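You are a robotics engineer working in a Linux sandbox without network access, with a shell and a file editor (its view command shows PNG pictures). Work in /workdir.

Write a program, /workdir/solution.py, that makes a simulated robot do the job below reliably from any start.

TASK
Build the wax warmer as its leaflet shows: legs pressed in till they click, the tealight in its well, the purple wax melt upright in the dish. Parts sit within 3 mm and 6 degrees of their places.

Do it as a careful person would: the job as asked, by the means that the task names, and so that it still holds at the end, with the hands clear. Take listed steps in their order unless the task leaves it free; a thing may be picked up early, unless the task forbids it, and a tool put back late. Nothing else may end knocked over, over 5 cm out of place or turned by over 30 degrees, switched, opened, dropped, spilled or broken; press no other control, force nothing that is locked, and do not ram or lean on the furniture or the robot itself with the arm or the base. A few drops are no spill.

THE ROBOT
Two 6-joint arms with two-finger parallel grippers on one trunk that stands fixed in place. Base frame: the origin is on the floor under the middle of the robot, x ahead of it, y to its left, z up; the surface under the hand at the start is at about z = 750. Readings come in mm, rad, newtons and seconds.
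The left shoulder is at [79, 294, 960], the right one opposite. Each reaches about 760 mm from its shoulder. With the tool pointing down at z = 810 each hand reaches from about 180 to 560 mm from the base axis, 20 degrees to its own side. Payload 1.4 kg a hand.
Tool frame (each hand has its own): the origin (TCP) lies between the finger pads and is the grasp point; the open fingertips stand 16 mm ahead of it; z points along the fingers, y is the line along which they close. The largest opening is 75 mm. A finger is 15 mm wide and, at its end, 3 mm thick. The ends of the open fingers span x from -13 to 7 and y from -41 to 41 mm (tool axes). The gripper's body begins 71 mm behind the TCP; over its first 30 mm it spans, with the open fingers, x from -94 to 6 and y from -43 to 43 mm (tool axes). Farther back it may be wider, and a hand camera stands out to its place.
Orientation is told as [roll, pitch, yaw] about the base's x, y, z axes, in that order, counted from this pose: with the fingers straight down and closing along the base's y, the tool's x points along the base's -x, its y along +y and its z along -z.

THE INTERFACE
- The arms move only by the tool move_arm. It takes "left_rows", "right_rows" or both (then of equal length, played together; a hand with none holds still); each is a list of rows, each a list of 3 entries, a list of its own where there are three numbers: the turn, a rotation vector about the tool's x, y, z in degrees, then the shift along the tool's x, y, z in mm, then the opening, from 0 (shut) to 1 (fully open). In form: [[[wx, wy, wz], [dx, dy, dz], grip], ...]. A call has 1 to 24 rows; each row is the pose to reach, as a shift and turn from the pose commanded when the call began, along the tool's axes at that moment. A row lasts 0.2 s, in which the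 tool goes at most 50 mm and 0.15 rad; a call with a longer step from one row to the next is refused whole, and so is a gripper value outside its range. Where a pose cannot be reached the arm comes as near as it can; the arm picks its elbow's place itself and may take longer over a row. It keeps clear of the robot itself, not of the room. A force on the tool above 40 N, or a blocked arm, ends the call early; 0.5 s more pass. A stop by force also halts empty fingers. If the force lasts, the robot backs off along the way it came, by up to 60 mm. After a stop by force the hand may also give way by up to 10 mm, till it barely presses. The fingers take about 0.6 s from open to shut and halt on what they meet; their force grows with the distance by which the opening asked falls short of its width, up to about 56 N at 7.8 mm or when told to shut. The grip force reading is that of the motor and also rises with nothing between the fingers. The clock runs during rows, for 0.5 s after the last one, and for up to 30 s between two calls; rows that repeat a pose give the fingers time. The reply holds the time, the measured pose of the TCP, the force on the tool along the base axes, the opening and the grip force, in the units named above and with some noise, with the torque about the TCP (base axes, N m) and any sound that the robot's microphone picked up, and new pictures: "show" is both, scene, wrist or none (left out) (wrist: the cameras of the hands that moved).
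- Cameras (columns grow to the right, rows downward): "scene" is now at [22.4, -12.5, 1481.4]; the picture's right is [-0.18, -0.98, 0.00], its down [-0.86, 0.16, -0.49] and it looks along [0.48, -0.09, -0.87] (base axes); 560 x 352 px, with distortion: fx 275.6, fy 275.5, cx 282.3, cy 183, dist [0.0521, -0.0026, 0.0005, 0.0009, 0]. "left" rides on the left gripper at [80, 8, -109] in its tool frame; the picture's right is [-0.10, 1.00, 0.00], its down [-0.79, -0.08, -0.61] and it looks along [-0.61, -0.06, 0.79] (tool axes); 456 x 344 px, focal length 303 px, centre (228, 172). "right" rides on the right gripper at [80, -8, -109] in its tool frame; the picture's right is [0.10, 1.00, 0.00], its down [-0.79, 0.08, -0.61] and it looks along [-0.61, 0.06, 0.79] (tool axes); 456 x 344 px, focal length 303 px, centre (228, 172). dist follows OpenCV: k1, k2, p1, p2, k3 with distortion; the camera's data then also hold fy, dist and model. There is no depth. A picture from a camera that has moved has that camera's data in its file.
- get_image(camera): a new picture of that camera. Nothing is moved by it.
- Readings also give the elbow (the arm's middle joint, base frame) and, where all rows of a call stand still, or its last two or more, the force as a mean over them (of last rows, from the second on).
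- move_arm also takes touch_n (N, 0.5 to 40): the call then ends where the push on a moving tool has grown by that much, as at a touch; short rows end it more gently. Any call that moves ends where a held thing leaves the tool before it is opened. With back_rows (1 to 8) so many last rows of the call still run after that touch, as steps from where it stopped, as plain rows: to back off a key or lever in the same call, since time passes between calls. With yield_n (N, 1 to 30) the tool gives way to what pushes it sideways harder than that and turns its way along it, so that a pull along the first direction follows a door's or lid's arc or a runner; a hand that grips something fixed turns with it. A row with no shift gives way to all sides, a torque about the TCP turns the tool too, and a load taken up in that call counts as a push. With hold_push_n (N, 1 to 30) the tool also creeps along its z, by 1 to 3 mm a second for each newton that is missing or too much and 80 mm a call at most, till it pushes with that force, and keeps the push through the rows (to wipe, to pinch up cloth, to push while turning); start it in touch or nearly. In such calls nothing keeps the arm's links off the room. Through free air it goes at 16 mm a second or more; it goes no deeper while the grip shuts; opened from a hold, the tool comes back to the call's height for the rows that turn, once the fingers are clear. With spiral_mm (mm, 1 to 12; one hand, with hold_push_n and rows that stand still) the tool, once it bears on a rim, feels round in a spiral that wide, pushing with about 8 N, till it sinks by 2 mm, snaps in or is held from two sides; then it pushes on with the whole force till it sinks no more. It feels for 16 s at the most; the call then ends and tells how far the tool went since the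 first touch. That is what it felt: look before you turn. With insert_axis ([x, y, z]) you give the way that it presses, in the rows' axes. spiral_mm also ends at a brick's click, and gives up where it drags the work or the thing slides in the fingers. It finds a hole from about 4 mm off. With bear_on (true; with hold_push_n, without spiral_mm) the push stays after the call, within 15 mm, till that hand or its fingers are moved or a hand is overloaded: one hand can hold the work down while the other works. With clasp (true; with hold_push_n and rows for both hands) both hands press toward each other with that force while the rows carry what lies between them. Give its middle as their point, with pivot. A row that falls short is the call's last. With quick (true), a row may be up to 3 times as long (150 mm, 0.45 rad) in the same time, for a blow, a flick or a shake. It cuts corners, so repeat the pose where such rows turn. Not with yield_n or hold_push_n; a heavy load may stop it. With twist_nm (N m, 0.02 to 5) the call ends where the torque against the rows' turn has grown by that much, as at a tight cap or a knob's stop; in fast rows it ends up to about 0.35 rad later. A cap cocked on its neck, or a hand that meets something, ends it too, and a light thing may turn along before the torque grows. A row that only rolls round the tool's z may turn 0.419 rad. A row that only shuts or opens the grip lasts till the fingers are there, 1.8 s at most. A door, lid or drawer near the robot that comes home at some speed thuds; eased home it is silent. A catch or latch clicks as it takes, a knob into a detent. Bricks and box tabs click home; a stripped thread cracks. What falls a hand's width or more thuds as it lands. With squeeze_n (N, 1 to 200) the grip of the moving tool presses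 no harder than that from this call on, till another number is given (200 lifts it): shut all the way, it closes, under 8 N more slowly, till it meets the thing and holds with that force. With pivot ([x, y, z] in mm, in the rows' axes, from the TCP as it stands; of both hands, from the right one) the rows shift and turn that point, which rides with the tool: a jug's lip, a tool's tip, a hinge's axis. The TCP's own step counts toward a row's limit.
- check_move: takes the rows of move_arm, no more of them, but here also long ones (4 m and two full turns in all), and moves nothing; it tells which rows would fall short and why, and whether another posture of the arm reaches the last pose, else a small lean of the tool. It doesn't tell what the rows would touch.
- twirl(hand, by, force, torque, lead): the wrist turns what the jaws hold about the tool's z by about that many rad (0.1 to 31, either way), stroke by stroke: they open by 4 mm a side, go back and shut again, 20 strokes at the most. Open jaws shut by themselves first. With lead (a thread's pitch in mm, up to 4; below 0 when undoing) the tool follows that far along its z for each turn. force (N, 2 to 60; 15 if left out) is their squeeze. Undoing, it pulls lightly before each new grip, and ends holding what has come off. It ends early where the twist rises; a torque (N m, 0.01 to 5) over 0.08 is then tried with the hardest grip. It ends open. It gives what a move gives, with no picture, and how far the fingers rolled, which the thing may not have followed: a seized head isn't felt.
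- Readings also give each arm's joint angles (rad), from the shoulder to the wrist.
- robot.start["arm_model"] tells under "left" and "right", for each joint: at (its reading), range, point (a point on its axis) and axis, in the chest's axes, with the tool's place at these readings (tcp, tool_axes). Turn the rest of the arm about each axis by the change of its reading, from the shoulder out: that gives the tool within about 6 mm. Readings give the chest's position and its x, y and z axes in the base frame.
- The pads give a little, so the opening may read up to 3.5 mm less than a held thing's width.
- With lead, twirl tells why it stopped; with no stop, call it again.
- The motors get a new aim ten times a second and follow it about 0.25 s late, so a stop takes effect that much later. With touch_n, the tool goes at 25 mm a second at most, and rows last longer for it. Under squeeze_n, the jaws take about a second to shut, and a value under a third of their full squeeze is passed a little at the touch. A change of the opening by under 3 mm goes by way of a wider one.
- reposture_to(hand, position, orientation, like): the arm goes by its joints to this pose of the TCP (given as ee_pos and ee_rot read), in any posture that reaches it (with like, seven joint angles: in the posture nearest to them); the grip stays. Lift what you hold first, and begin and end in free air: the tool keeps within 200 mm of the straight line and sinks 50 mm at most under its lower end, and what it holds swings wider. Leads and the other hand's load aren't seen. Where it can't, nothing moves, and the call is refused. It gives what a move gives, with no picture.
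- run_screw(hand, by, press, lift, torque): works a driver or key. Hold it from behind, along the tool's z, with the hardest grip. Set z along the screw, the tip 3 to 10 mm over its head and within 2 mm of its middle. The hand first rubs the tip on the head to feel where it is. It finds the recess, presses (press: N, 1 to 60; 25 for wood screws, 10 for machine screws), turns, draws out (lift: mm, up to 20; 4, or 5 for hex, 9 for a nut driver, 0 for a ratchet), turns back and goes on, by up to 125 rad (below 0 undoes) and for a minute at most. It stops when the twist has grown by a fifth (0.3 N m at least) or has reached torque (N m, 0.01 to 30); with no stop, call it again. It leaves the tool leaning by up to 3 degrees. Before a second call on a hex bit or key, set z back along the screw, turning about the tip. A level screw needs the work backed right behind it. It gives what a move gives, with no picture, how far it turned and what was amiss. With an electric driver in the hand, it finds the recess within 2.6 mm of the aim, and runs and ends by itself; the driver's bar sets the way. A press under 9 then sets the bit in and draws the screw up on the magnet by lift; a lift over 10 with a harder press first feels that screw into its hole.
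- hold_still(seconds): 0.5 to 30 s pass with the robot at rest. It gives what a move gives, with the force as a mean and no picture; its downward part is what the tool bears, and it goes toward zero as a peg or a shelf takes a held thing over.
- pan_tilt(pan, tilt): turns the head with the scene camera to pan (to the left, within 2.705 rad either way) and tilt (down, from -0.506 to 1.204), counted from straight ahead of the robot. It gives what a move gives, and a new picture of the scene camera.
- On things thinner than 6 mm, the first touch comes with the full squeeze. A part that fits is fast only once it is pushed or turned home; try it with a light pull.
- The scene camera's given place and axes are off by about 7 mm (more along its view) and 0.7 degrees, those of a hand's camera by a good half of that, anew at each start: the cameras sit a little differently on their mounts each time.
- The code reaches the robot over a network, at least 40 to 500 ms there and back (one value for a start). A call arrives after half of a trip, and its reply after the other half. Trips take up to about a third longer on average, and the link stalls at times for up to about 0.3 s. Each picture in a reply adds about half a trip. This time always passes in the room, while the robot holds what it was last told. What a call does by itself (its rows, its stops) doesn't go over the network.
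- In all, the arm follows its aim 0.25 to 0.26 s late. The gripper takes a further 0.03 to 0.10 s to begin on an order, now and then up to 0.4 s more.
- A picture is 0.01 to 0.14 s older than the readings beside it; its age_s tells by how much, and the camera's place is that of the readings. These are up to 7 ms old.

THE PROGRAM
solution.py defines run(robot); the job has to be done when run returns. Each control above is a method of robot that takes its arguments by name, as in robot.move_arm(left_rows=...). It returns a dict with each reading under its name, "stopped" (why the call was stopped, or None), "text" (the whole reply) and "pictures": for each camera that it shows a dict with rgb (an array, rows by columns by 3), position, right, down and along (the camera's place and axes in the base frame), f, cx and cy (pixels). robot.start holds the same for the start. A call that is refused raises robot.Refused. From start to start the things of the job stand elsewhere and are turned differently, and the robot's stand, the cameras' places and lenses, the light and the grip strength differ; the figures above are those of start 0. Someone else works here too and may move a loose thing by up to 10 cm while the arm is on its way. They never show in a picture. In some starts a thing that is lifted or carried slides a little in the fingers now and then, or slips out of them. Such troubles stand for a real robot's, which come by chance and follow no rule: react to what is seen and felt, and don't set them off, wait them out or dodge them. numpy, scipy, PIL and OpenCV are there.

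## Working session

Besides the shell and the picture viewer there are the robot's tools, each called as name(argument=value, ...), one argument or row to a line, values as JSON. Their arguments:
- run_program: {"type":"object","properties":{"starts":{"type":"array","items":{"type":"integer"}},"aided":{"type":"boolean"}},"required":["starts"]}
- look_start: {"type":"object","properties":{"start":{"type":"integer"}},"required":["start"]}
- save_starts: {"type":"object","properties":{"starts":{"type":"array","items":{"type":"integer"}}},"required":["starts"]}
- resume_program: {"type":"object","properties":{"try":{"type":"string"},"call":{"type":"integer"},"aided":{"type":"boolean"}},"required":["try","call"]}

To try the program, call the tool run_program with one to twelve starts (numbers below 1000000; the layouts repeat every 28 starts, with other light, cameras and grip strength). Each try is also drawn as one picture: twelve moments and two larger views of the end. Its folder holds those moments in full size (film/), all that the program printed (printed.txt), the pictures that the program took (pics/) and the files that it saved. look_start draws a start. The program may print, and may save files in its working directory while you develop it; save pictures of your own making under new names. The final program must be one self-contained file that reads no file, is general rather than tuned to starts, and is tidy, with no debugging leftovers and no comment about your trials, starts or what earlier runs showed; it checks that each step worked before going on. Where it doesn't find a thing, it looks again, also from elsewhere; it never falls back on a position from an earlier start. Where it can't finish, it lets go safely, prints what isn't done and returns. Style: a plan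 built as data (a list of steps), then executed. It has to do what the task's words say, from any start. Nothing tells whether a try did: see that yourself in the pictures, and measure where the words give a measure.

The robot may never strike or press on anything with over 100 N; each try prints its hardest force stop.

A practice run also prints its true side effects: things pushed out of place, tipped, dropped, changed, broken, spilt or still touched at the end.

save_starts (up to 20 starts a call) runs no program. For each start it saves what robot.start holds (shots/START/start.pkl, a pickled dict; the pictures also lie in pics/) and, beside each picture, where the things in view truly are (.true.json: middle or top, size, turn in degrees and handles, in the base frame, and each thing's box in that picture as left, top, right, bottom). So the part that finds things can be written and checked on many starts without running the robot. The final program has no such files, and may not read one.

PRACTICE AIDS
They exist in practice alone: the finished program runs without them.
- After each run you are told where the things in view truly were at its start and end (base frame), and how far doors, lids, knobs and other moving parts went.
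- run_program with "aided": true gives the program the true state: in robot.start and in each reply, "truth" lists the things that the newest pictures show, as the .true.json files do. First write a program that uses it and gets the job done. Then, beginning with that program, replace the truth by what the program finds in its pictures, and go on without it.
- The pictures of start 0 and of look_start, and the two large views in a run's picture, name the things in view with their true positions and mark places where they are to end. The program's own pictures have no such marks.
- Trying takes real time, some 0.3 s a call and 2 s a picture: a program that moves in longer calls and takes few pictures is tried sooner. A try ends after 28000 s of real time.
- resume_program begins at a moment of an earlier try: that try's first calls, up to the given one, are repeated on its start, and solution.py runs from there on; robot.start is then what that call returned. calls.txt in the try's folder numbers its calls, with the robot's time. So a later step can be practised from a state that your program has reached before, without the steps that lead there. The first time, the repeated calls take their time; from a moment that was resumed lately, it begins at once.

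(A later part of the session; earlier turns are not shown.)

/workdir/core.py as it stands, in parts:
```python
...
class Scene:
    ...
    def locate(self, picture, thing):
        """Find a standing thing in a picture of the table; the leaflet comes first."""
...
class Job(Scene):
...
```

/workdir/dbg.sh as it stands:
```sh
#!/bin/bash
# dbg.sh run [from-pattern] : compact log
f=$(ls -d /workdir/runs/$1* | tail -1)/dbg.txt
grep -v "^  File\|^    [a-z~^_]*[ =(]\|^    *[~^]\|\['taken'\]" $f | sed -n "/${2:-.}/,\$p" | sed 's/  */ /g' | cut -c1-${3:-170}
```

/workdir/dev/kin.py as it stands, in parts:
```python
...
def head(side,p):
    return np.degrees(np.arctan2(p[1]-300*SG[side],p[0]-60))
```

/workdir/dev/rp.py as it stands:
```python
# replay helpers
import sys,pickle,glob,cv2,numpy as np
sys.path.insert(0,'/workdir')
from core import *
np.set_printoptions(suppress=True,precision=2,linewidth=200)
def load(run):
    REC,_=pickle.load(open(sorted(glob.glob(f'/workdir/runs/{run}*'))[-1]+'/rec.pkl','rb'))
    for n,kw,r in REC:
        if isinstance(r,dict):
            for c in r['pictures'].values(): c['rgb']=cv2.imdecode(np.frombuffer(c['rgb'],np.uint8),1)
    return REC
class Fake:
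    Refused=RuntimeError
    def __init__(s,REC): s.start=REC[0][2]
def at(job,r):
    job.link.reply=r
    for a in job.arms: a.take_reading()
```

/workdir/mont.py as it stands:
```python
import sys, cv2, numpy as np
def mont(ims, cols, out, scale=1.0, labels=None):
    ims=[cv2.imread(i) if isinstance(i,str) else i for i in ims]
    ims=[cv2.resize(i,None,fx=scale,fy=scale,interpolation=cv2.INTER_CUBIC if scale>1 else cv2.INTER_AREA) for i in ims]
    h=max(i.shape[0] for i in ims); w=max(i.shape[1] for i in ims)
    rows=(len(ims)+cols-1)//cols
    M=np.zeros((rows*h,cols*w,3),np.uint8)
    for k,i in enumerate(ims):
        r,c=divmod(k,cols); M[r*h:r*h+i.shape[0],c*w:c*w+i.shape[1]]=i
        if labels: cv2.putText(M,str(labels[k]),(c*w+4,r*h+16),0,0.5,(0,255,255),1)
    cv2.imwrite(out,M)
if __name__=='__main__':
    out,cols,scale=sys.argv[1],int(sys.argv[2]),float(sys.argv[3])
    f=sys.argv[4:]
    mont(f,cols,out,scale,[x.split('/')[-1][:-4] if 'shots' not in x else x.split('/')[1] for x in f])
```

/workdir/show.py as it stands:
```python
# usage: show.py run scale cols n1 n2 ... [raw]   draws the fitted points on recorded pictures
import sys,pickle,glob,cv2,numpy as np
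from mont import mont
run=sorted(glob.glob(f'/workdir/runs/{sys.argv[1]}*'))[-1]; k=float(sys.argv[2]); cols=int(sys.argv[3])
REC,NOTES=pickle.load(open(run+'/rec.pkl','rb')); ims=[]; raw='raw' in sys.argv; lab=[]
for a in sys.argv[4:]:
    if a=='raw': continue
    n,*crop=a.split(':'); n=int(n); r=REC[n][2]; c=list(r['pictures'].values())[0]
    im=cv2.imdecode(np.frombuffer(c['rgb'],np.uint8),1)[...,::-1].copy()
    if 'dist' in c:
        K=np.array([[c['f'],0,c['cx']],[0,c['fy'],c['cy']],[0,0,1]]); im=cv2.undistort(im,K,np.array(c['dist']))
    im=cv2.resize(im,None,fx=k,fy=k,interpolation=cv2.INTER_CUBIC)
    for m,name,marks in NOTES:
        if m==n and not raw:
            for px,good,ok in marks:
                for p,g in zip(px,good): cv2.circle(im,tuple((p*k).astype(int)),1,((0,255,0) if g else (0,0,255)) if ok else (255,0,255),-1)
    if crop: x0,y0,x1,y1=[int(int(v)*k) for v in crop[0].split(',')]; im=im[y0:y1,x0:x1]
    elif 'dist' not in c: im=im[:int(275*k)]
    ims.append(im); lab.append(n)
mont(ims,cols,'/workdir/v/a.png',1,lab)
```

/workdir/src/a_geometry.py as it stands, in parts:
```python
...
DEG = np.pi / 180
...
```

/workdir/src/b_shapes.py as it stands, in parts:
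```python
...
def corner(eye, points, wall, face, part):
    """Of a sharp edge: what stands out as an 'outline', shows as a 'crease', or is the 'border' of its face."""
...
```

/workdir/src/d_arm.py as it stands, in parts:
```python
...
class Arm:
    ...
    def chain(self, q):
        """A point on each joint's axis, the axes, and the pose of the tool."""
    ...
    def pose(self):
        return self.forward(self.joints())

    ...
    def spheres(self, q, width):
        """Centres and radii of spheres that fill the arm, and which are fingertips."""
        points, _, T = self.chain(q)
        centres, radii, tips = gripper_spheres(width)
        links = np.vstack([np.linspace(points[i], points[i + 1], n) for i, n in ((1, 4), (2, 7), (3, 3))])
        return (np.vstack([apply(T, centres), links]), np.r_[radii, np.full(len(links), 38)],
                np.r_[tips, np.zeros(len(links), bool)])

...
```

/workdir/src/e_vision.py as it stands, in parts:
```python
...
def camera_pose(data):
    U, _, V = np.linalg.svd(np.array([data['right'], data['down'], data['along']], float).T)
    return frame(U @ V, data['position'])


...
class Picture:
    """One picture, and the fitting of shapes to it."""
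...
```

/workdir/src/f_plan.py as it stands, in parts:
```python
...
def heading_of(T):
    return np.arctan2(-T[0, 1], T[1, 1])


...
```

```bash
cd /workdir && ./dbg.sh 024_start10 . 170 | grep -B9 -A12 -m1 "no free way" | cut -c1-150; ./dbg.sh 024_start10 . 170 | grep "GRASP\|MISHAP" | tail -12; echo; ./dbg.sh 024_start17 . 200 | grep -B7 -A3 "MISHAP.*blocked"; echo; ./dbg.sh 024_start7 . 170 | grep -B8 "MISHAP the base" | head -30;  ./dbg.sh 024_start13 . 170 | grep "GRASP ring"
```

```text
 #151 l n2 p [577.1 66.6 824.7] F [-1 0 0] w 10.5 
place cpu 84
 #152 l n5 p [574.4 68.4 853.5] F [-2 1 0] w 10.5 
 #153 l n24 p [440.7 -70.2 923.6] F [ 0 0 -1] w 10.5 
 #154 l n4 p [ 440.9 -129.4 873.1] F [ 0 1 -1] w 10.5 
 pic #156 l leg(42 100 d1.5)
 = off [ 2.3 1.4 44.6] tilt 0.2 in hand [27.9 0.2 54.1] -34.2
 #157 l n3 p [ 437.2 -129.7 853.8] F [ 1 -2 0] w 10.5 
 #158 r n2 p [ 183.8 -529.5 1055.8] F [-1 0 0] w 74.8 
MISHAP the right arm has no free way
back_off cpu 94
 #159 l n8 p [ 435.9 -129.3 925.8] F [ 1 -1 0] w 10.5 
survey cpu 94
 #160 l n13 p [ 245.3 109.8 1056. ] F [ 1 0 -1] w 10.5 
 #161 l n22 p [ 200.6 526.3 1059. ] F [2 1 0] w 10.5 
 pic #162 s base(51 100 d0.1) leg b(11 100 d0.2) ring(87 79 d0.2) dish(35 95 d0.0) [purple 1.00]
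GRASP held second leg pressed in [ 445.5 -126.5 760.7]
place cpu 95
 #163 l n24 p [ 315.8 28. 1026.8] F [ 1 0 -1] w 10.5 
 #164 l n11 p [ 438.2 -131.4 873.3] F [-3 3 -1] w 10.5 
 pic #166 l leg(43 100 d2.3)
 = off [-0.2 -2.2 43.9] tilt 0.1 in hand [27.2 0.1 56.3] -33.9
MISHAP the right arm has no free way
GRASP held second leg pressed in [ 445.5 -126.5 760.7]
MISHAP the right arm has no free way
GRASP held second leg pressed in [ 445.5 -126.5 760.7]
MISHAP the right arm has no free way
GRASP held second leg pressed in [ 445.5 -126.5 760.7]
MISHAP the right arm has no free way
GRASP held second leg pressed in [ 445.5 -126.5 760.7]
GRASP third leg pressed in right pitch 35 h 61 head 3 q [0.5 1. 0.9 0.6 1.8 0.4] to [418.3 -60.3 760.7] cpu 172
GRASP ring on the legs left pitch 25 h 18 head -68 q [ 0.6 0.5 2.1 0.2 1.3 -0.6] to [452.1 -83. 846.6] cpu 204
GRASP dish in the ring right pitch 25 h 34 head -40 q [-0.4 0.2 2.6 -0. 1.7 0.3] to [452.6 -82.6 840.6] cpu 228
GRASP melt in the dish right pitch 25 h 32 head 10 q [ 0. 0.2 2.6 -0. 1.5 -0.1] to [452.7 -82.6 846. ] cpu 255

 #152 r n5 p [ 490. -121.6 870.7] F [-1 -1 -2] w 10.9 
 pic #154 r leg(45 100 d1.5)
 = off [ 4.7 2.2 49.9] tilt 1.3 in hand [32.4 0.1 51.4] -39.2
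 #155 r n3 p [ 485.5 -124.8 848.1] F [-2 -2 -2] w 10.8 
 #156 l n2 p [ 194. 522.8 1060.8] F [0 0 1] w 74.8 
 #157 l n24 p [ 500.4 278.8 1076.3] F [-2 -1 -1] w 74.8 
 #158 l n16 p [525.9 102.7 998.8] F [-1 1 1] w 74.8 stopped in row 13 (left hand): the arm was blocked; the commanded pose is now the measured one ['the left forearm leant on something, up to 19 N']
MISHAP the left arm was stopped in row 13 (left hand): the arm was blocked; the commanded pose is now the measured one
back_off cpu 101
 #159 r n8 p [ 486.8 -124.4 915. ] F [-2 -2 -1] w 10.8 lag [ 0 -29 17 -17 11 -7]
survey cpu 101
--
 #193 r n5 p [ 489.5 -127.4 822.9] F [-1 -1 0] w 10.8 ['the left forearm leant on something, up to 25 N']
release cpu 118
 #194 r n2 p [ 489.7 -127.4 821.7] F [2 2 0] w 25.8 ['the left forearm leant on something, up to 25 N']
 #195 r n5 p [ 492. -126.6 840.8] F [3 2 0] w 25.8 ['the left forearm leant on something, up to 25 N']
 #196 r n6 p [ 492.9 -128.3 895.1] F [ 0 -1 0] w 25.8 ['the left forearm leant on something, up to 24 N']
survey cpu 118
 #197 l n18 p [522. 103.1 980.4] F [-3 1 -1] w 74.8 stopped in row 3 (left hand): the arm was blocked (forearm on something outside); the commanded pose is now the measured one ['the left forearm lean
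MISHAP the left arm was stopped in row 3 (left hand): the arm was blocked (forearm on something outside); the commanded pose is now the measured one
 #198 r n24 p [ 293. -163. 1138.4] F [1 0 0] w 25.8 
 #199 r n5 p [ 279.2 -172. 1050.9] F [ 1 -1 0] w 25.8 
 #200 r n19 p [ 184. -518.1 1054.6] F [0 0 1] w 25.8 

 #19 l n12 p [ 287.9 156. 1059.4] F [ 1 -1 0] w 75.1 
 #20 l n19 p [ 198. 531.8 1057.7] F [0 1 1] w 75.1 
 #21 r n2 p [ 191.6 -528.8 1061.9] F [0 1 0] w 74.9 
 #22 r n21 p [401.9 -95. 916.7] F [0 0 0] w 74.9 
 pic #24 r base(95 51 d52.8) base!(137 39 d0.0)
 #25 r n2 p [401.6 -94.7 916.6] F [ 0 -1 0] w 74.9 
 #26 r n4 p [387.7 -92.2 918.9] F [0 1 0] w 74.9 
 pic #28 r base!(139 14 d0.0)
MISHAP the base is not where it was
--
 #46 l n12 p [ 289.8 157.2 1060.2] F [ 0 -1 0] w 75.1 
 #47 l n19 p [ 200.3 533.3 1063.4] F [0 1 1] w 75.1 
 #48 r n2 p [ 205.2 -540.1 1071.9] F [1 0 0] w 74.9 
 #49 r n22 p [412.4 -74.2 941.8] F [0 0 0] w 74.9 
 pic #51 r base(137 70 d6.2)
 #52 r n2 p [412.3 -74.1 941.9] F [1 0 0] w 74.9 
 #53 r n4 p [ 410.6 -120. 925.5] F [ 1 -1 -1] w 74.9 
 pic #55 r base!(120 24 d0.0)
MISHAP the base is not where it was
GRASP ring on the legs right pitch 25 h 18 head 83 q [ 1.2 0.8 1.6 0.4 1.5 -0.2] to [485.7 -25.9 846.7] cpu 176
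GRASP ring on the legs left pitch 30 h 18 head -52 q [ 0.4 0.1 2.7 -0.1 1.3 -0.4] to [486. -25.6 846.6] cpu 200
```

```bash
cd /workdir && ls runs/024_start17/film; sed -n '158p;197p' runs/024_start17/calls.txt; grep -h "leant\|rammed\|struck" runs/02*/dbg.txt | sed 's/.*\[.the/the/; s/up to [0-9]* N//' | sort | uniq -c; grep -c "leant" runs/02*/dbg.txt | grep -v ":0"; python3 - <<'E'
import sys; sys.path.insert(0,'/workdir/dev')
from rp import *
REC=load('024_start17'); job=Job(Fake(REC)); arm=job.arms[0]
for i in (157,158,170,193,197):
    r=REC[i][2]; at(job,r); P,ax,T=arm.chain(arm.reading); print(i,arm.reading,'\n',P[2:5].round(0).tolist(),T[:3,3], 'head',round(heading_of(T)/DEG))
    c,rad,_=arm.spheres(arm.reading,75); k=(c[:,0]+rad).argmax(); print('  max x',c[k],rad[k])
r=[r for n,kw,r in REC if n=='get_image' and kw['camera']=='scene'][0]
d=r['pictures']['scene']; job.head.local=camera_pose(d); P=Picture(d,job.head,[]); job.locate(P,job.leaflet); print(job.leaflet.pose()[:3,3],job.wall_gap,job.corner())
E
grep "END leaf\|END base" runs/024_start17/dbg.txt
```

```text
00_0s.png
01_50s.png
02_89s.png
03_158s.png
04_232s.png
05_352s.png
06_473s.png
07_678s.png
08_780s.png
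09_884s.png
10_1038s.png
11_1194s.png
158 379.8 s move_arm
197 473.3 s move_arm
      1 the left forearm leant on something, ', 'heard: snap'] lag [ -4  72  29 -23 -72  -7]
     16 the left forearm leant on something, ']
      1 the left forearm leant on something, '] lag [  9 139  49  -2   6  -8]
      1 the left forearm leant on something, '] lag [ -3  42  11 -12 -33  -8]
      1 the left forearm leant on something, '] lag [ -4  57  17 -14 -52  -4]
runs/024_start17/dbg.txt:20
157 [-0.09  0.41  1.02  1.28  0.98 -1.01] 
 [[184.0, 312.0, 1202.0], [417.0, 334.0, 1297.0], [448.0, 336.0, 1230.0]] [ 500.25  278.84 1076.32] head -59
  max x [ 540.04  294.72 1149.2 ] 12.25
158 [ 0.23  0.7   0.91  1.21  0.81 -1.36] 
 [[244.0, 256.0, 1162.0], [485.0, 199.0, 1214.0], [507.0, 193.0, 1144.0]] [525.86 102.77 998.79] head -95
  max x [ 569.84  129.57 1043.03] 12.25
170 [-1.07 -0.11  1.59  1.36  1.54 -0.02] 
 [[56.0, 292.0, 1222.0], [171.0, 501.0, 1304.0], [181.0, 520.0, 1233.0]] [ 188.6   523.96 1061.23] head 60
  max x [ 246.74  529.99 1122.3 ] 12.25
193 [ 0.25  0.71  0.92  1.2   0.85 -1.34] 
 [[247.0, 252.0, 1160.0], [487.0, 191.0, 1204.0], [509.0, 186.0, 1134.0]] [526.41 100.63 985.42] head -94
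  max x [ 570.81  126.22 1029.96] 12.25
197 [ 0.25  0.7   0.95  1.19  0.86 -1.31] 
 [[245.0, 253.0, 1161.0], [486.0, 191.0, 1201.0], [507.0, 186.0, 1131.0]] [521.94 103.13 980.42] head -93
  max x [ 567.04  129.49 1023.79] 12.25
[ 471.83 -395.12  750.  ] 138.0 [ 609.83 -395.12  750.  ]
END leaflet [ 477.7 -380.5  750. ] -9 tilt 0.0
END base [503.  -77.3 749.6] 51 tilt 0.0
```

```bash
cd /workdir && python3 show.py 024_start7 1 2 24 28 51 55
```

```text
(no output)
```

View /workdir/v/a.png

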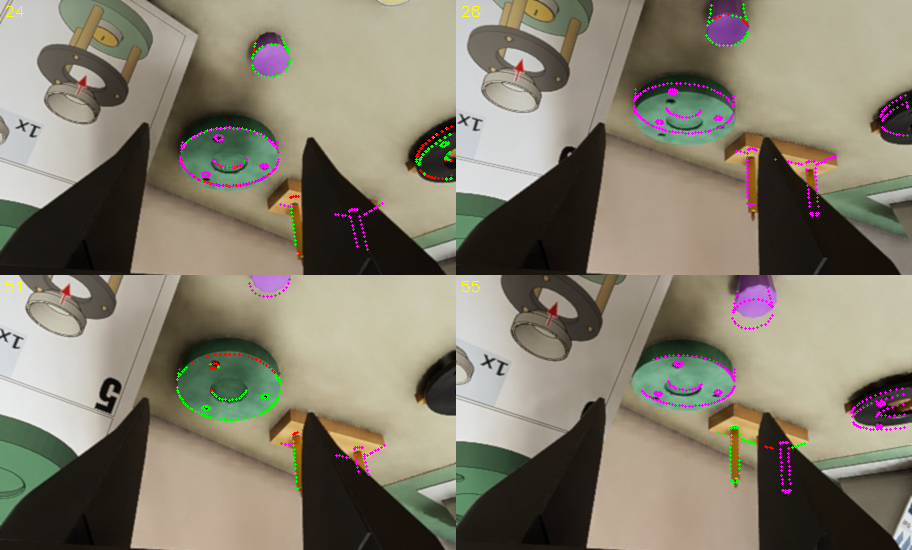

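```bash
cd /workdir; ls; wc -l src/*.py; cat mk.sh; cat dev/tail.py
```

```text
core.py
dbg.sh
dev
ed.py
mk.sh
mont.py
pics
runs
shots
show.py
solution.py
src
src_v1
start0
v
   87 src/a_geometry.py
  195 src/b_shapes.py
   91 src/c_belief.py
  259 src/d_arm.py
  282 src/e_vision.py
  154 src/f_plan.py
  227 src/g_scene.py
  362 src/h_job.py
 1657 total
#!/bin/bash
cd /workdir; cat src/[a-h]_*.py > core.py; cat core.py dev/tail.py > solution.py; python3 -c "import ast;ast.parse(open('solution.py').read())"


# ======== development hooks (not part of the final program)
import pickle, time, traceback, zlib
DBG = []; REC = []; DRAW = {}
def say(*a): DBG.append(' '.join(str(x) for x in a))
np.set_printoptions(suppress=True, precision=1, linewidth=200)
class Spy:
    def __init__(s, robot): s.r = robot; s.start = robot.start; s.Refused = robot.Refused; REC.append(('start', None, robot.start))
    def __getattr__(s, name):
        def f(**kw):
            try: r = getattr(s.r, name)(**kw)
            except s.r.Refused as e:
                REC.append((name, kw, str(e))); say('REFUSED', name, e); raise
            REC.append((name, kw, r))
            extra = [x for x in r['text'].split('\n') if x and not x.startswith(('left_', 'right_', 'chest', 'head', 'time', 'left joints', 'right joints', 'picture', 'truth', 'stops so far', 'stopped in'))]
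            if name == 'move_arm':
                side = 'left' if 'left_rows' in kw else 'right'
                say(f'  #{len(REC)-1} {side[0]} n{len(kw[side+"_rows"])} p', np.array(r[side+'_ee_pos']), 'F', np.round(r[side+'_force']).astype(int), 'w', r[side+'_gripper_width'], r['stopped'] or '', extra or '')
            elif extra and extra != ['taken']: say('  #', len(REC)-1, name, extra)
            return r
        return f
JOB = [None]; STEP = [None]; FOCUS = []; INR = [0]
def hook(cls, name, before=None, after=None):
    old = getattr(cls, name)
    def new(self, *a, **k):
        c = before(self, *a, **k) if before else None
        r = old(self, *a, **k)
        if after: after(self, r, c, *a, **k)
        return r
    setattr(cls, name, new)
def nm(b): return b.side if isinstance(b, Arm) else b.shape.name
class Note:
    def __init__(s, p): s.n, s.name, s.log, s.marks = p.n, p.name, p.log, p.marks
    def __str__(s): return f'  pic #{s.n} {s.name} ' + ' '.join(s.log)
def _pic(self, r, c, *a, **k):
    self.n = len(REC)-1; self.name = a[1].parent.side[0] if a[1].parent else 's'; self.log = []; self.marks = []
    DBG.append(Note(self))
hook(Picture, '__init__', after=_pic)
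def _snd(self, r, c, *a, **k):
    lag = self.command-self.reading
    if abs(lag).max() > 0.025: DBG[-1] = str(DBG[-1]) + ' lag ' + str(np.round(1000*lag).astype(int))
hook(Arm, 'send', after=_snd)
def _fit0(self, body, *a, **k):
    return invert(self.camera.pose()) @ body.pose()
def _fit(self, r, c, body, *a, **k):
    if not r or INR[0]: return
    o = self.outline(body)
    if len(o.pixels) < 5: return
    off, found = self.find_edges(o, o.pixels, 2)
    good = found & (abs(off) < 1.1); sure = o.sure; d = np.linalg.norm((invert(self.camera.pose()) @ body.pose() - c)[:3, 3])
    if not FOCUS or body in FOCUS: self.log.append(f'{nm(body)[:5]}{"" if r > 0 else "!"}({len(off)} {100*good[sure].mean() if sure.any() else 0:.0f} d{d:.1f})')
    self.marks.append((o.pixels, good, r > 0))
hook(Picture, 'fit', _fit0, _fit)
_weigh = weigh
def weigh(pictures, body, guesses):
    cs = [_fit0(p, body) for p in pictures]; INR[0] = 1; lost = body.lost
    r = _weigh(pictures, body, guesses); INR[0] = 0
    for p, c in zip(pictures, cs): _fit(p, r or -1, c, body)
    if lost: say(f'  WEIGH {nm(body)} merit {r:.1f} middle', body.middle(), 'tilt %.0f' % (tilt_of(body.pose())/DEG), 'dir %.0f' % (np.arctan2(body.pose()[1, 2], body.pose()[0, 2])/DEG), 'on', body.parent and nm(body.parent), f'cpu {time.process_time():.0f}')
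    return r
hook(Picture, 'search', after=lambda self, r, c, mark, *a, **k: self.log.append(f'[{mark.colour} {r[0]:.2f}]'))
for _n in ('survey', 'calibrate', 'pick', 'place', 'release', 'find', 'back_off'):
    hook(Job, _n, lambda self, *a, _n=_n, **k: say(_n, f'cpu {time.process_time():.0f}'))
hook(Job, 'identify', lambda self, part, spot, homes: say('identify at', spot[:3, 3], round(yaw_of(spot)/DEG)))
def _look(self, r, c, arms, focus=()):
    FOCUS.clear(); st = STEP[0]
    for th in focus:
        if st and th is st.part and (isinstance(th.parent, Arm) or th.parent is st.support):
            o = invert(self.seat_pose(st)) @ th.pose()
            say('  =', 'off', self.offset(st), 'tilt %.1f' % (tilt_of(o)/DEG), *(('yaw %.1f' % wrap(yaw_of(o)/DEG, 120),) if th is self.ring else ()), *(('in hand', th.relative()[:3, 3], '%.1f' % (np.arctan2(th.relative()[0, 2], -th.relative()[2, 2])/DEG)) if isinstance(th.parent, Arm) else ()))
hook(Job, 'look', lambda self, arms, focus=(): FOCUS.__setitem__(slice(None), focus), after=_look)
def _nm(self, g, c, step):
    if g[1] is None: say('GRASP held', g[2].name, self.seat_pose(g[2])[:3, 3]); return
    H = step.part.pose() @ g[1]
    say('GRASP', g[2].name, g[0].side, 'pitch', round(np.arctan2(g[1][2, 0], -g[1][2, 2])/DEG * -1), 'h %.0f' % g[1][2, 3], 'head', round(heading_of(H)/DEG), 'q', np.round(g[0].inverse(H), 1), 'to', self.seat_pose(g[2])[:3, 3], f'cpu {time.process_time():.0f}')
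hook(Job, 'next_move', after=_nm)
hook(Job, 'place', lambda self, step, arm: STEP.__setitem__(0, step))
hook(Job, '__init__', lambda self, *a: JOB.__setitem__(0, self))
_mi = Mishap.__init__
def _m(self, *a): say('MISHAP', *a); _mi(self, *a)
Mishap.__init__ = _m
_run = run
def finish():
    job = JOB[0]
    if job:
        for th in job.things(): say('END', nm(th), th.pose()[:3, 3], round(yaw_of(th.pose())/DEG), 'tilt %.1f' % (tilt_of(th.pose())/DEG))
    open('dbg.txt', 'w').write('\n'.join(str(x) for x in DBG) + '\n')
def run(robot):
    try: _run(Spy(robot))
    except Exception:
        say(traceback.format_exc()); print(traceback.format_exc()[-90:])
    finish()
    for name, kw, r in REC:
        if isinstance(r, dict):
            for c in r['pictures'].values():
                if not isinstance(c['rgb'], bytes): c['rgb'] = cv2.imencode('.png', np.ascontiguousarray(c['rgb']))[1].tobytes()
    pickle.dump((REC, [(n.n, n.name, n.marks) for n in DBG if isinstance(n, Note)]), open('rec.pkl', 'wb'))
```

```bash
cd /workdir; cat src/a_geometry.py src/b_shapes.py src/c_belief.py
```

```text
"""Build the wax warmer: tealight, three legs, ring, dish and melt on the base.

The arms are soft and their readings are some degrees off, so one Kalman filter holds the errors of
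the arms and cameras together with the poses of all things, and every picture corrects it through
the outlines of the known shapes. One hand carries a part while the other watches from the side.
Lengths are in mm, angles in rad.
"""
from collections import namedtuple
from dataclasses import dataclass
from functools import lru_cache
from itertools import product

import cv2
import numpy as np

TABLE = 750.0
UP = np.array([0.0, 0.0, 1.0])
DEG = np.pi / 180


class Mishap(Exception):
    """A step did not go as it should."""


# ---------------------------------------------------------------- geometry

def unit(v):
    return v / np.maximum(np.linalg.norm(v, axis=-1, keepdims=True), 1e-9)


def wrap(angle, period=2 * np.pi):
    return (angle + period / 2) % period - period / 2


def rotation(vector):
    return cv2.Rodrigues(np.array(vector, float))[0]


def rotation_vector(R):
    axis = np.array([R[2, 1] - R[1, 2], R[0, 2] - R[2, 0], R[1, 0] - R[0, 1]])
    return unit(axis) * np.arctan2(np.linalg.norm(axis), np.trace(R) - 1)


def rx(angle):
    return rotation([angle, 0, 0])


def ry(angle):
    return rotation([0, angle, 0])


def rz(angle):
    return rotation([0, 0, angle])


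def frame(R=np.eye(3), position=(0, 0, 0)):
    T = np.eye(4)
    T[:3, :3], T[:3, 3] = R, position
    return T


def invert(T):
    return frame(T[:3, :3].T, -T[:3, :3].T @ T[:3, 3])


def apply(T, points):
    return np.asarray(points, float) @ T[:3, :3].T + T[:3, 3]


def raised(T, height):
    return frame(T[:3, :3], T[:3, 3] + height * UP)


def yaw_of(T):
    return np.arctan2(T[1, 0], T[0, 0])


def tilt_of(T):
    return np.arccos(np.clip(T[2, 2], -1, 1))


def adjoint(T):
    """Takes a small turn and shift in the axes of T to a twist about the origin."""
    R, p = T[:3, :3], T[:3, 3]
    return np.block([[R, np.zeros((3, 3))], [np.cross(p, R.T).T, R]])


# ---------------------------------------------------------------- shapes

# How the colour's shares change on crossing an edge inwards; ANY takes every change.
GREEN, PURPLE, WAX = (-1.5, 1.5, 0), (0.5, -1, 0.5), (0.5, 0.5, -1)
BRASS, WOOD, ANY = (0.5, 0.1, -0.6), (1.5, -0.9, -0.6), (0, 0, 0)
DARK, LIGHT = (-0.4, -0.5, -0.1), (0.4, 0.5, 0.1)

# Limits of log(R/G), log(B/G) and log(G), each counted from the colour of the table.
COLOURS = {
    'table': ((-0.09, 0.08), (-0.14, 0.07), (-0.7, 0.35)),
    'green': ((-0.8, -0.22), (-0.2, 0.2), (-0.9, 0.6)),
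    'black': ((-0.2, 0.1), (0.0, 0.4), (-2.6, -0.6)),
    'white': ((-0.13, 0.04), (0.08, 0.3), (-0.35, 0.9)),
    'purple': ((0.15, 1.2), (0.35, 1.8), (-1.6, 0.4)),
    'wax': ((-0.08, 0.3), (-1.4, -0.17), (0.05, 0.9)),
    'wood': ((0.1, 0.7), (-2.0, -0.16), (-1.0, 0.3)),
}

# trace(eye, pixels per mm) gives the points, tangents and inward directions of an edge.
# A keyed edge shows the spin; a faint one helps a fit but need not show.
Edge = namedtuple('Edge', 'trace tint faint keyed', defaults=[False, False])


def corner(eye, points, wall, face, part):
    """Of a sharp edge: what stands out as an 'outline', shows as a 'crease', or is the 'border' of its face."""
    sight = unit(eye - points)
    on_wall, on_face = (wall * sight).sum(1), sight @ face
    keep = {'outline': (on_wall * on_face < 0) & (abs(on_wall) > 0.08),
            'crease': (on_wall > 0.15) & (on_face > 0.1), 'border': on_face > 0.1}[part]
    inward = -wall - face if part == 'outline' else -wall
    return points[keep], np.cross(wall, face)[keep], inward[keep]


def rim(radius, z, tint, part='outline', up=1, out=1, centre=(0, 0), faint=False):
    def trace(eye, scale):
        turn = np.linspace(0, 2 * np.pi, int(np.clip(1.8 * radius * scale, 14, 80)), endpoint=False)
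        radial = np.stack([np.cos(turn), np.sin(turn), 0 * turn], 1)
        return corner(eye, radius * radial + [*centre, z], out * radial, up * UP, part)
    return Edge(trace, tint, faint, any(centre))


def flank(r0, z0, r1, z1, tint, faint=False):
    def trace(eye, scale):
        slope, away = (r1 - r0) / (z1 - z0), np.hypot(eye[0], eye[1])
        cosine = (r0 + slope * (eye[2] - z0)) / max(away, 1e-6)
        share = np.tile(np.linspace(0.12, 0.88, int((z1 - z0) * scale / 5) + 1), 2 * (abs(cosine) < 0.9))
        sides = np.repeat([1, -1], len(share) // 2)
        turn = np.arctan2(eye[1], eye[0]) + sides * np.arccos(np.clip(cosine, -1, 1))
        radial = np.stack([np.cos(turn), np.sin(turn), 0 * turn], 1)
        along = slope * radial + UP
        return r0 * radial + z0 * UP + (z1 - z0) * share[:, None] * along, along, -radial
    return Edge(trace, tint, faint)


def line(a, b, inward, tint, ledge=False):
    a, b = np.array(a, float), np.array(b, float)

    def trace(eye, scale):
        count = int(np.clip(np.linalg.norm(b - a) * scale / 4, 3, 20))
        points = a + np.linspace(0.12, 0.88, count)[:, None] * (b - a)
        inwards = np.tile(np.array(inward, float), (count, 1))
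        if ledge:
            return corner(eye, points, -inwards, UP, 'outline')
        return points, np.tile(b - a, (count, 1)), inwards
    return Edge(trace, tint)


def tubes(*parts):
    """Distance from a stack of tubes, each given as (inner radius, outer radius, bottom, top)."""
    def distance(p):
        r, z = np.hypot(p[..., 0], p[..., 1]), p[..., 2]
        gaps = [(np.maximum(r - outer, (inner or -99) - r), np.maximum(low - z, z - high))
                for inner, outer, low, high in parts]
        return np.min([np.where((a > 0) & (b > 0), np.hypot(a, b), np.maximum(a, b)) for a, b in gaps], 0)
    return distance


def box(half_x, half_y, height):
    return lambda p: np.max(abs(p - [0, 0, height / 2]) - [half_x, half_y, height / 2], -1)


def easel(p):
    return np.max([abs(p[..., 1]) - 210, (abs(p[..., 0]) - 100 + p[..., 2] * 0.36) * 0.94, p[..., 2] - 267], 0)


def disc(outer, inner=0):
    return lambda x, y: (np.hypot(x, y) < outer) & (np.hypot(x, y) >= inner)


def strip(x0, x1, half_y):
    return lambda x, y: (x > x0) & (x < x1) & (abs(y) < half_y)


# A thing seen from above: its colour, the patch that has it, the patch's height, the headings to try,
# and how far back the table shows round it.
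Mark = namedtuple('Mark', 'colour patch height headings back', defaults=[(0,), np.inf])
# Width between the fingers, opening on the way, heights of the fingertips, distance from the axis, force.
Grip = namedtuple('Grip', 'width opening tips offset squeeze')


@dataclass(eq=False)
class Shape:
    name: str
    radius: float
    height: float
    distance: object
    edges: list
    mark: Mark = None
    grip: Grip = None
    rests: tuple = ()              # tilt in degrees and height of the middle, for each way to lie on the table

    @property
    def keyed(self):
        return any(edge.keyed for edge in self.edges)

    def lying(self, heading, tilt, middle):
        R = rz(heading) @ ry(tilt * DEG)
        return frame(R, middle - R @ UP * self.height / 2)


HOLES = [(41 * np.cos(a * DEG), 41 * np.sin(a * DEG)) for a in (90, 210, 330)]

BASE = Shape('base', 55, 22, tubes((0, 55, 0, 17), (21, 55, 0, 21.5)),
             [rim(55, 22, GREEN), rim(55, 22, LIGHT, 'crease'), flank(55, 2, 55, 20, GREEN),
              rim(19.1, 18.35, LIGHT, faint=True)] + [rim(3.95, 21.7, DARK, 'border', centre=hole) for hole in HOLES],
             Mark('green', disc(54), 13))
TEALIGHT = Shape('tealight', 19, 16, tubes((0, 18.8, 0, 15.8)),
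                 [rim(17.4, 16.3, WAX, 'border'), rim(19, 0, ANY, up=-1, faint=True), flank(19, 1, 19, 15, ANY, True)],
                 Mark('wax', disc(16), 16), Grip(38, 66, (7,), 0, 14), ((0, 8), (90, 19), (180, 8)))
LEG = Shape('leg', 6, 98, tubes((0, 5.6, 11, 86), (0, 3.8, 0, 11), (0, 2, 86, 97)),
            [flank(5.7, 12, 5.7, 85, BRASS), rim(5.7, 11, BRASS, up=-1), rim(5.7, 85.9, ANY),
             flank(2.3, 89, 2.3, 94, ANY), flank(3.8, 1, 3.8, 8, BRASS), rim(3.5, 0, BRASS, up=-1)],
            Mark('wood', strip(-42, 42, 5), 6, np.arange(-90, 90, 6) * DEG), Grip(12, 40, (44, 60), 0, 200), ((90, 5.7),))
RING = Shape('ring', 51, 8, tubes((24.5, 50.6, 0, 7.7)),
             [rim(50.55, 8, DARK), rim(24.55, 8, DARK, out=-1), rim(50.55, 8, LIGHT, 'crease', faint=True),
              rim(50.55, 0, DARK, up=-1, faint=True), rim(24.55, 0, DARK, up=-1, out=-1, faint=True)]
             + [rim(3.4, 7.8, ANY, 'border', centre=hole) for hole in HOLES],
             Mark('black', disc(50, 26), 18), Grip(27, 48, (1,), 37.2, 40), ((0, 4),))
DISH = Shape('dish', 29, 26, tubes((26.2, 28.8, 14, 25.8), (22.5, 25, 8, 14), (0, 19, 0, 3)),
             [rim(29, 26, ANY, 'border'), rim(26, 26, LIGHT, out=-1), rim(29, 14, ANY, up=-1, faint=True),
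              rim(17.8, 3.4, ANY, faint=True), flank(29, 14, 29, 26, ANY, True)],
             Mark('white', disc(27), 18), Grip(58, 75, (16.5,), 0, 18), ((0, 13), (80, 27), (180, 13)))
MELT = Shape('melt', 15, 24, tubes((0, 11, 0, 12), (0, 12.6, 12, 23.8)),
             [rim(14.5, 24, PURPLE), rim(14.5, 24, ANY, 'crease', faint=True), rim(11, 0, PURPLE, up=-1),
              flank(11, 0, 14.5, 24, PURPLE)],
             Mark('purple', disc(14), 15), Grip(29.5, 56, (15,), 0, 12), ((0, 12), (82, 12.6), (180, 12)))
BLOCK = Shape('leg block', 80, 22, box(28, 75, 22),
              [line((28 * s, -75, 22), (28 * s, 75, 22), (-s, 0, 0), WOOD, True) for s in (1, -1)]
              + [line((-28, 75 * s, 22), (28, 75 * s, 22), (0, -s, 0), WOOD, True) for s in (1, -1)],
              Mark('wood', strip(-32, 32, 75), 12, np.arange(-90, 90, 7.5) * DEG))
REST = Shape('ring rest', 59, 14, tubes((0, 56, 0, 13.5)), [])
LEAFLET = Shape('leaflet', 232, 265, easel,
                [line((-97, -210, 4), (-97, 210, 4), (0.36, 0, 1), (-0.3, 0, 1))]
                + [line((-96, 210 * s, 4), (-30, 210 * s, 187), (0, -s, 0), (-0.3, 0, 1)) for s in (1, -1)],
                Mark('white', strip(-97, -60, 210), 0, np.arange(-20, 21, 4) * DEG, -60))


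def finger_edges(width):
    """The outline of both fingers as the hand's own camera sees it, in tool axes."""
    edges = []
    for s in (1, -1):
        y = s * width / 2
        edges += [line((-8.3, y, 16), (-35.7, y, -24), (1, 0, 0), DARK),
                  line((6.25, y, 16), (-8.3, y, 16), (0, 0, -1), DARK),
                  line((6.25, y + s * 1.6, 16), (6.25, y + s * 6.25, -10), (0, -s, 0), DARK),
                  line((6.25, y + s * 8.2, -16), (6.25, y + s * 14.95, -32), (0, -s, 0), DARK)]
    return edges


def finger_thickness(z):
    return np.interp(z, (-62, -32, -16, -10, 16), (30, 15, 8.3, 6.3, 2.5))


def gripper_distance(p, width):
    """Distance of points in tool axes from the fingers and the gripper's body."""
    x, y, z = p[..., 0], abs(p[..., 1]) - width / 2, p[..., 2]
    finger = np.max([x - 6.3, 0.8 * (0.75 * (z - 16) - 8.3 - x), -y, y - finger_thickness(z), z - 16, -62 - z], 0)
    body, camera = box(50, 45, 140)(p - [-44, 0, -202]), box(50, 22, 24)(p - [56, 0, -128])
    return np.min([finger, body, camera], 0)


@lru_cache(64)
def gripper_spheres(width):
    """Centres (tool axes) and radii of spheres that fill the gripper, and which are fingertips."""
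    spheres = []
    for z, s in product((13.5, 5, -5, -17, -31, -47), (1, -1)):
        half, back = finger_thickness(z) / 2, -8.3 - 0.85 * (16 - z)
        for x in np.linspace(back + half, 6.3 - half, 3 if z > 0 else 5):
            spheres.append((x, s * (width / 2 + half), z, half + 1))
    spheres += [(x, y, z, 20) for x, y, z in product((-75, -44, -13), (-27, 0, 27), (-80, -110))]
    spheres += [(-44, 0, -138, 38), (25, 0, -112, 14), (45, 0, -112, 14), (65, 0, -112, 16), (88, 0, -116, 28)]
    spheres = np.array(spheres, float)
    return spheres[:, :3], spheres[:, 3], spheres[:, 2] > -20


# ---------------------------------------------------------------- what is believed about arms and things

class Belief:
    """Mean and covariance of all errors."""
    SIZE = 144

    def __init__(self):
        self.mean, self.cov, self.used = np.zeros(self.SIZE), np.zeros((self.SIZE, self.SIZE)), 0

    def add(self, sigma, mean=0.0):
        at = slice(self.used, self.used + len(sigma))
        self.used = at.stop
        self.reset(at, sigma, mean)
        return at

    def reset(self, at, sigma, mean=0.0):
        self.fade(at, 0.0, sigma)
        self.mean[at] = mean

    def fade(self, at, keep, sigma):
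        """Keep only a share of what is known about some errors."""
        self.mean[at] *= keep
        self.cov[at] *= keep
        self.cov[:, at] *= keep
        self.cov[at, at] += (1 - keep ** 2) * np.diag(np.square(sigma))


class Body:
    """A frame that rides on another one, or stands in the room, with six errors: turn, then shift."""

    def __init__(self, belief, shape=None, parent=None, local=None, sigma=np.zeros(6)):
        self.belief, self.shape, self.parent, self.local = belief, shape, parent, local
        self.at, self.lost = belief.add(sigma), local is None

    @property
    def known(self):
        return not self.lost and (self.parent is None or self.parent.known)

    def save(self):
        return self.parent, self.local, self.lost, self.belief.mean.copy(), self.belief.cov.copy()

    def restore(self, saved):
        self.parent, self.local, self.lost = saved[:3]
        self.belief.mean, self.belief.cov = saved[3].copy(), saved[4].copy()

    def put(self, parent, local, sigma):
        self.parent, self.local, self.lost = parent, local, False
        self.belief.reset(self.at, sigma)

    def relative(self):
        error = self.belief.mean[self.at]
        return self.local @ frame(rotation(error[:3]), error[3:])

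    def pose(self):
        return self.relative() if self.parent is None else self.parent.pose() @ self.relative()

    def middle(self):
        return apply(self.pose(), UP * self.shape.height / 2)

    def jacobian(self):
        J = np.zeros((6, Belief.SIZE)) if self.parent is None else self.parent.jacobian()
        J[:, self.at] += adjoint(self.pose())
        return J

    def attach(self, parent):
        """From now on ride on another frame, from the same pose."""
        T, J, belief = self.pose(), self.jacobian(), self.belief
        change = np.eye(Belief.SIZE)
        change[self.at] = adjoint(invert(T)) @ (J if parent is None else J - parent.jacobian())
        belief.cov = change @ belief.cov @ change.T
        belief.mean[self.at] = 0
        self.parent, self.local = parent, T if parent is None else invert(parent.pose()) @ T

    def loosen(self, sigma, axes=None):
        """Allow for an unknown turn and shift in the given axes, else in the body's own."""
        A = np.eye(6) if axes is None else adjoint(invert(self.pose()) @ axes)
        self.belief.cov[self.at, self.at] += A @ np.diag(np.square(sigma)) @ A.T

    def nudge(self, shift):
        self.belief.mean[self.at][3:] += shift

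    def spin_known(self):
        return not self.shape.keyed or self.belief.cov[self.at, self.at][2, 2] < (8 * DEG) ** 2

    def edges(self):
        return [edge for edge in self.shape.edges if self.spin_known() or not edge.keyed]

    def distance(self, points):
        return self.shape.distance(apply(invert(self.pose()), points))
```

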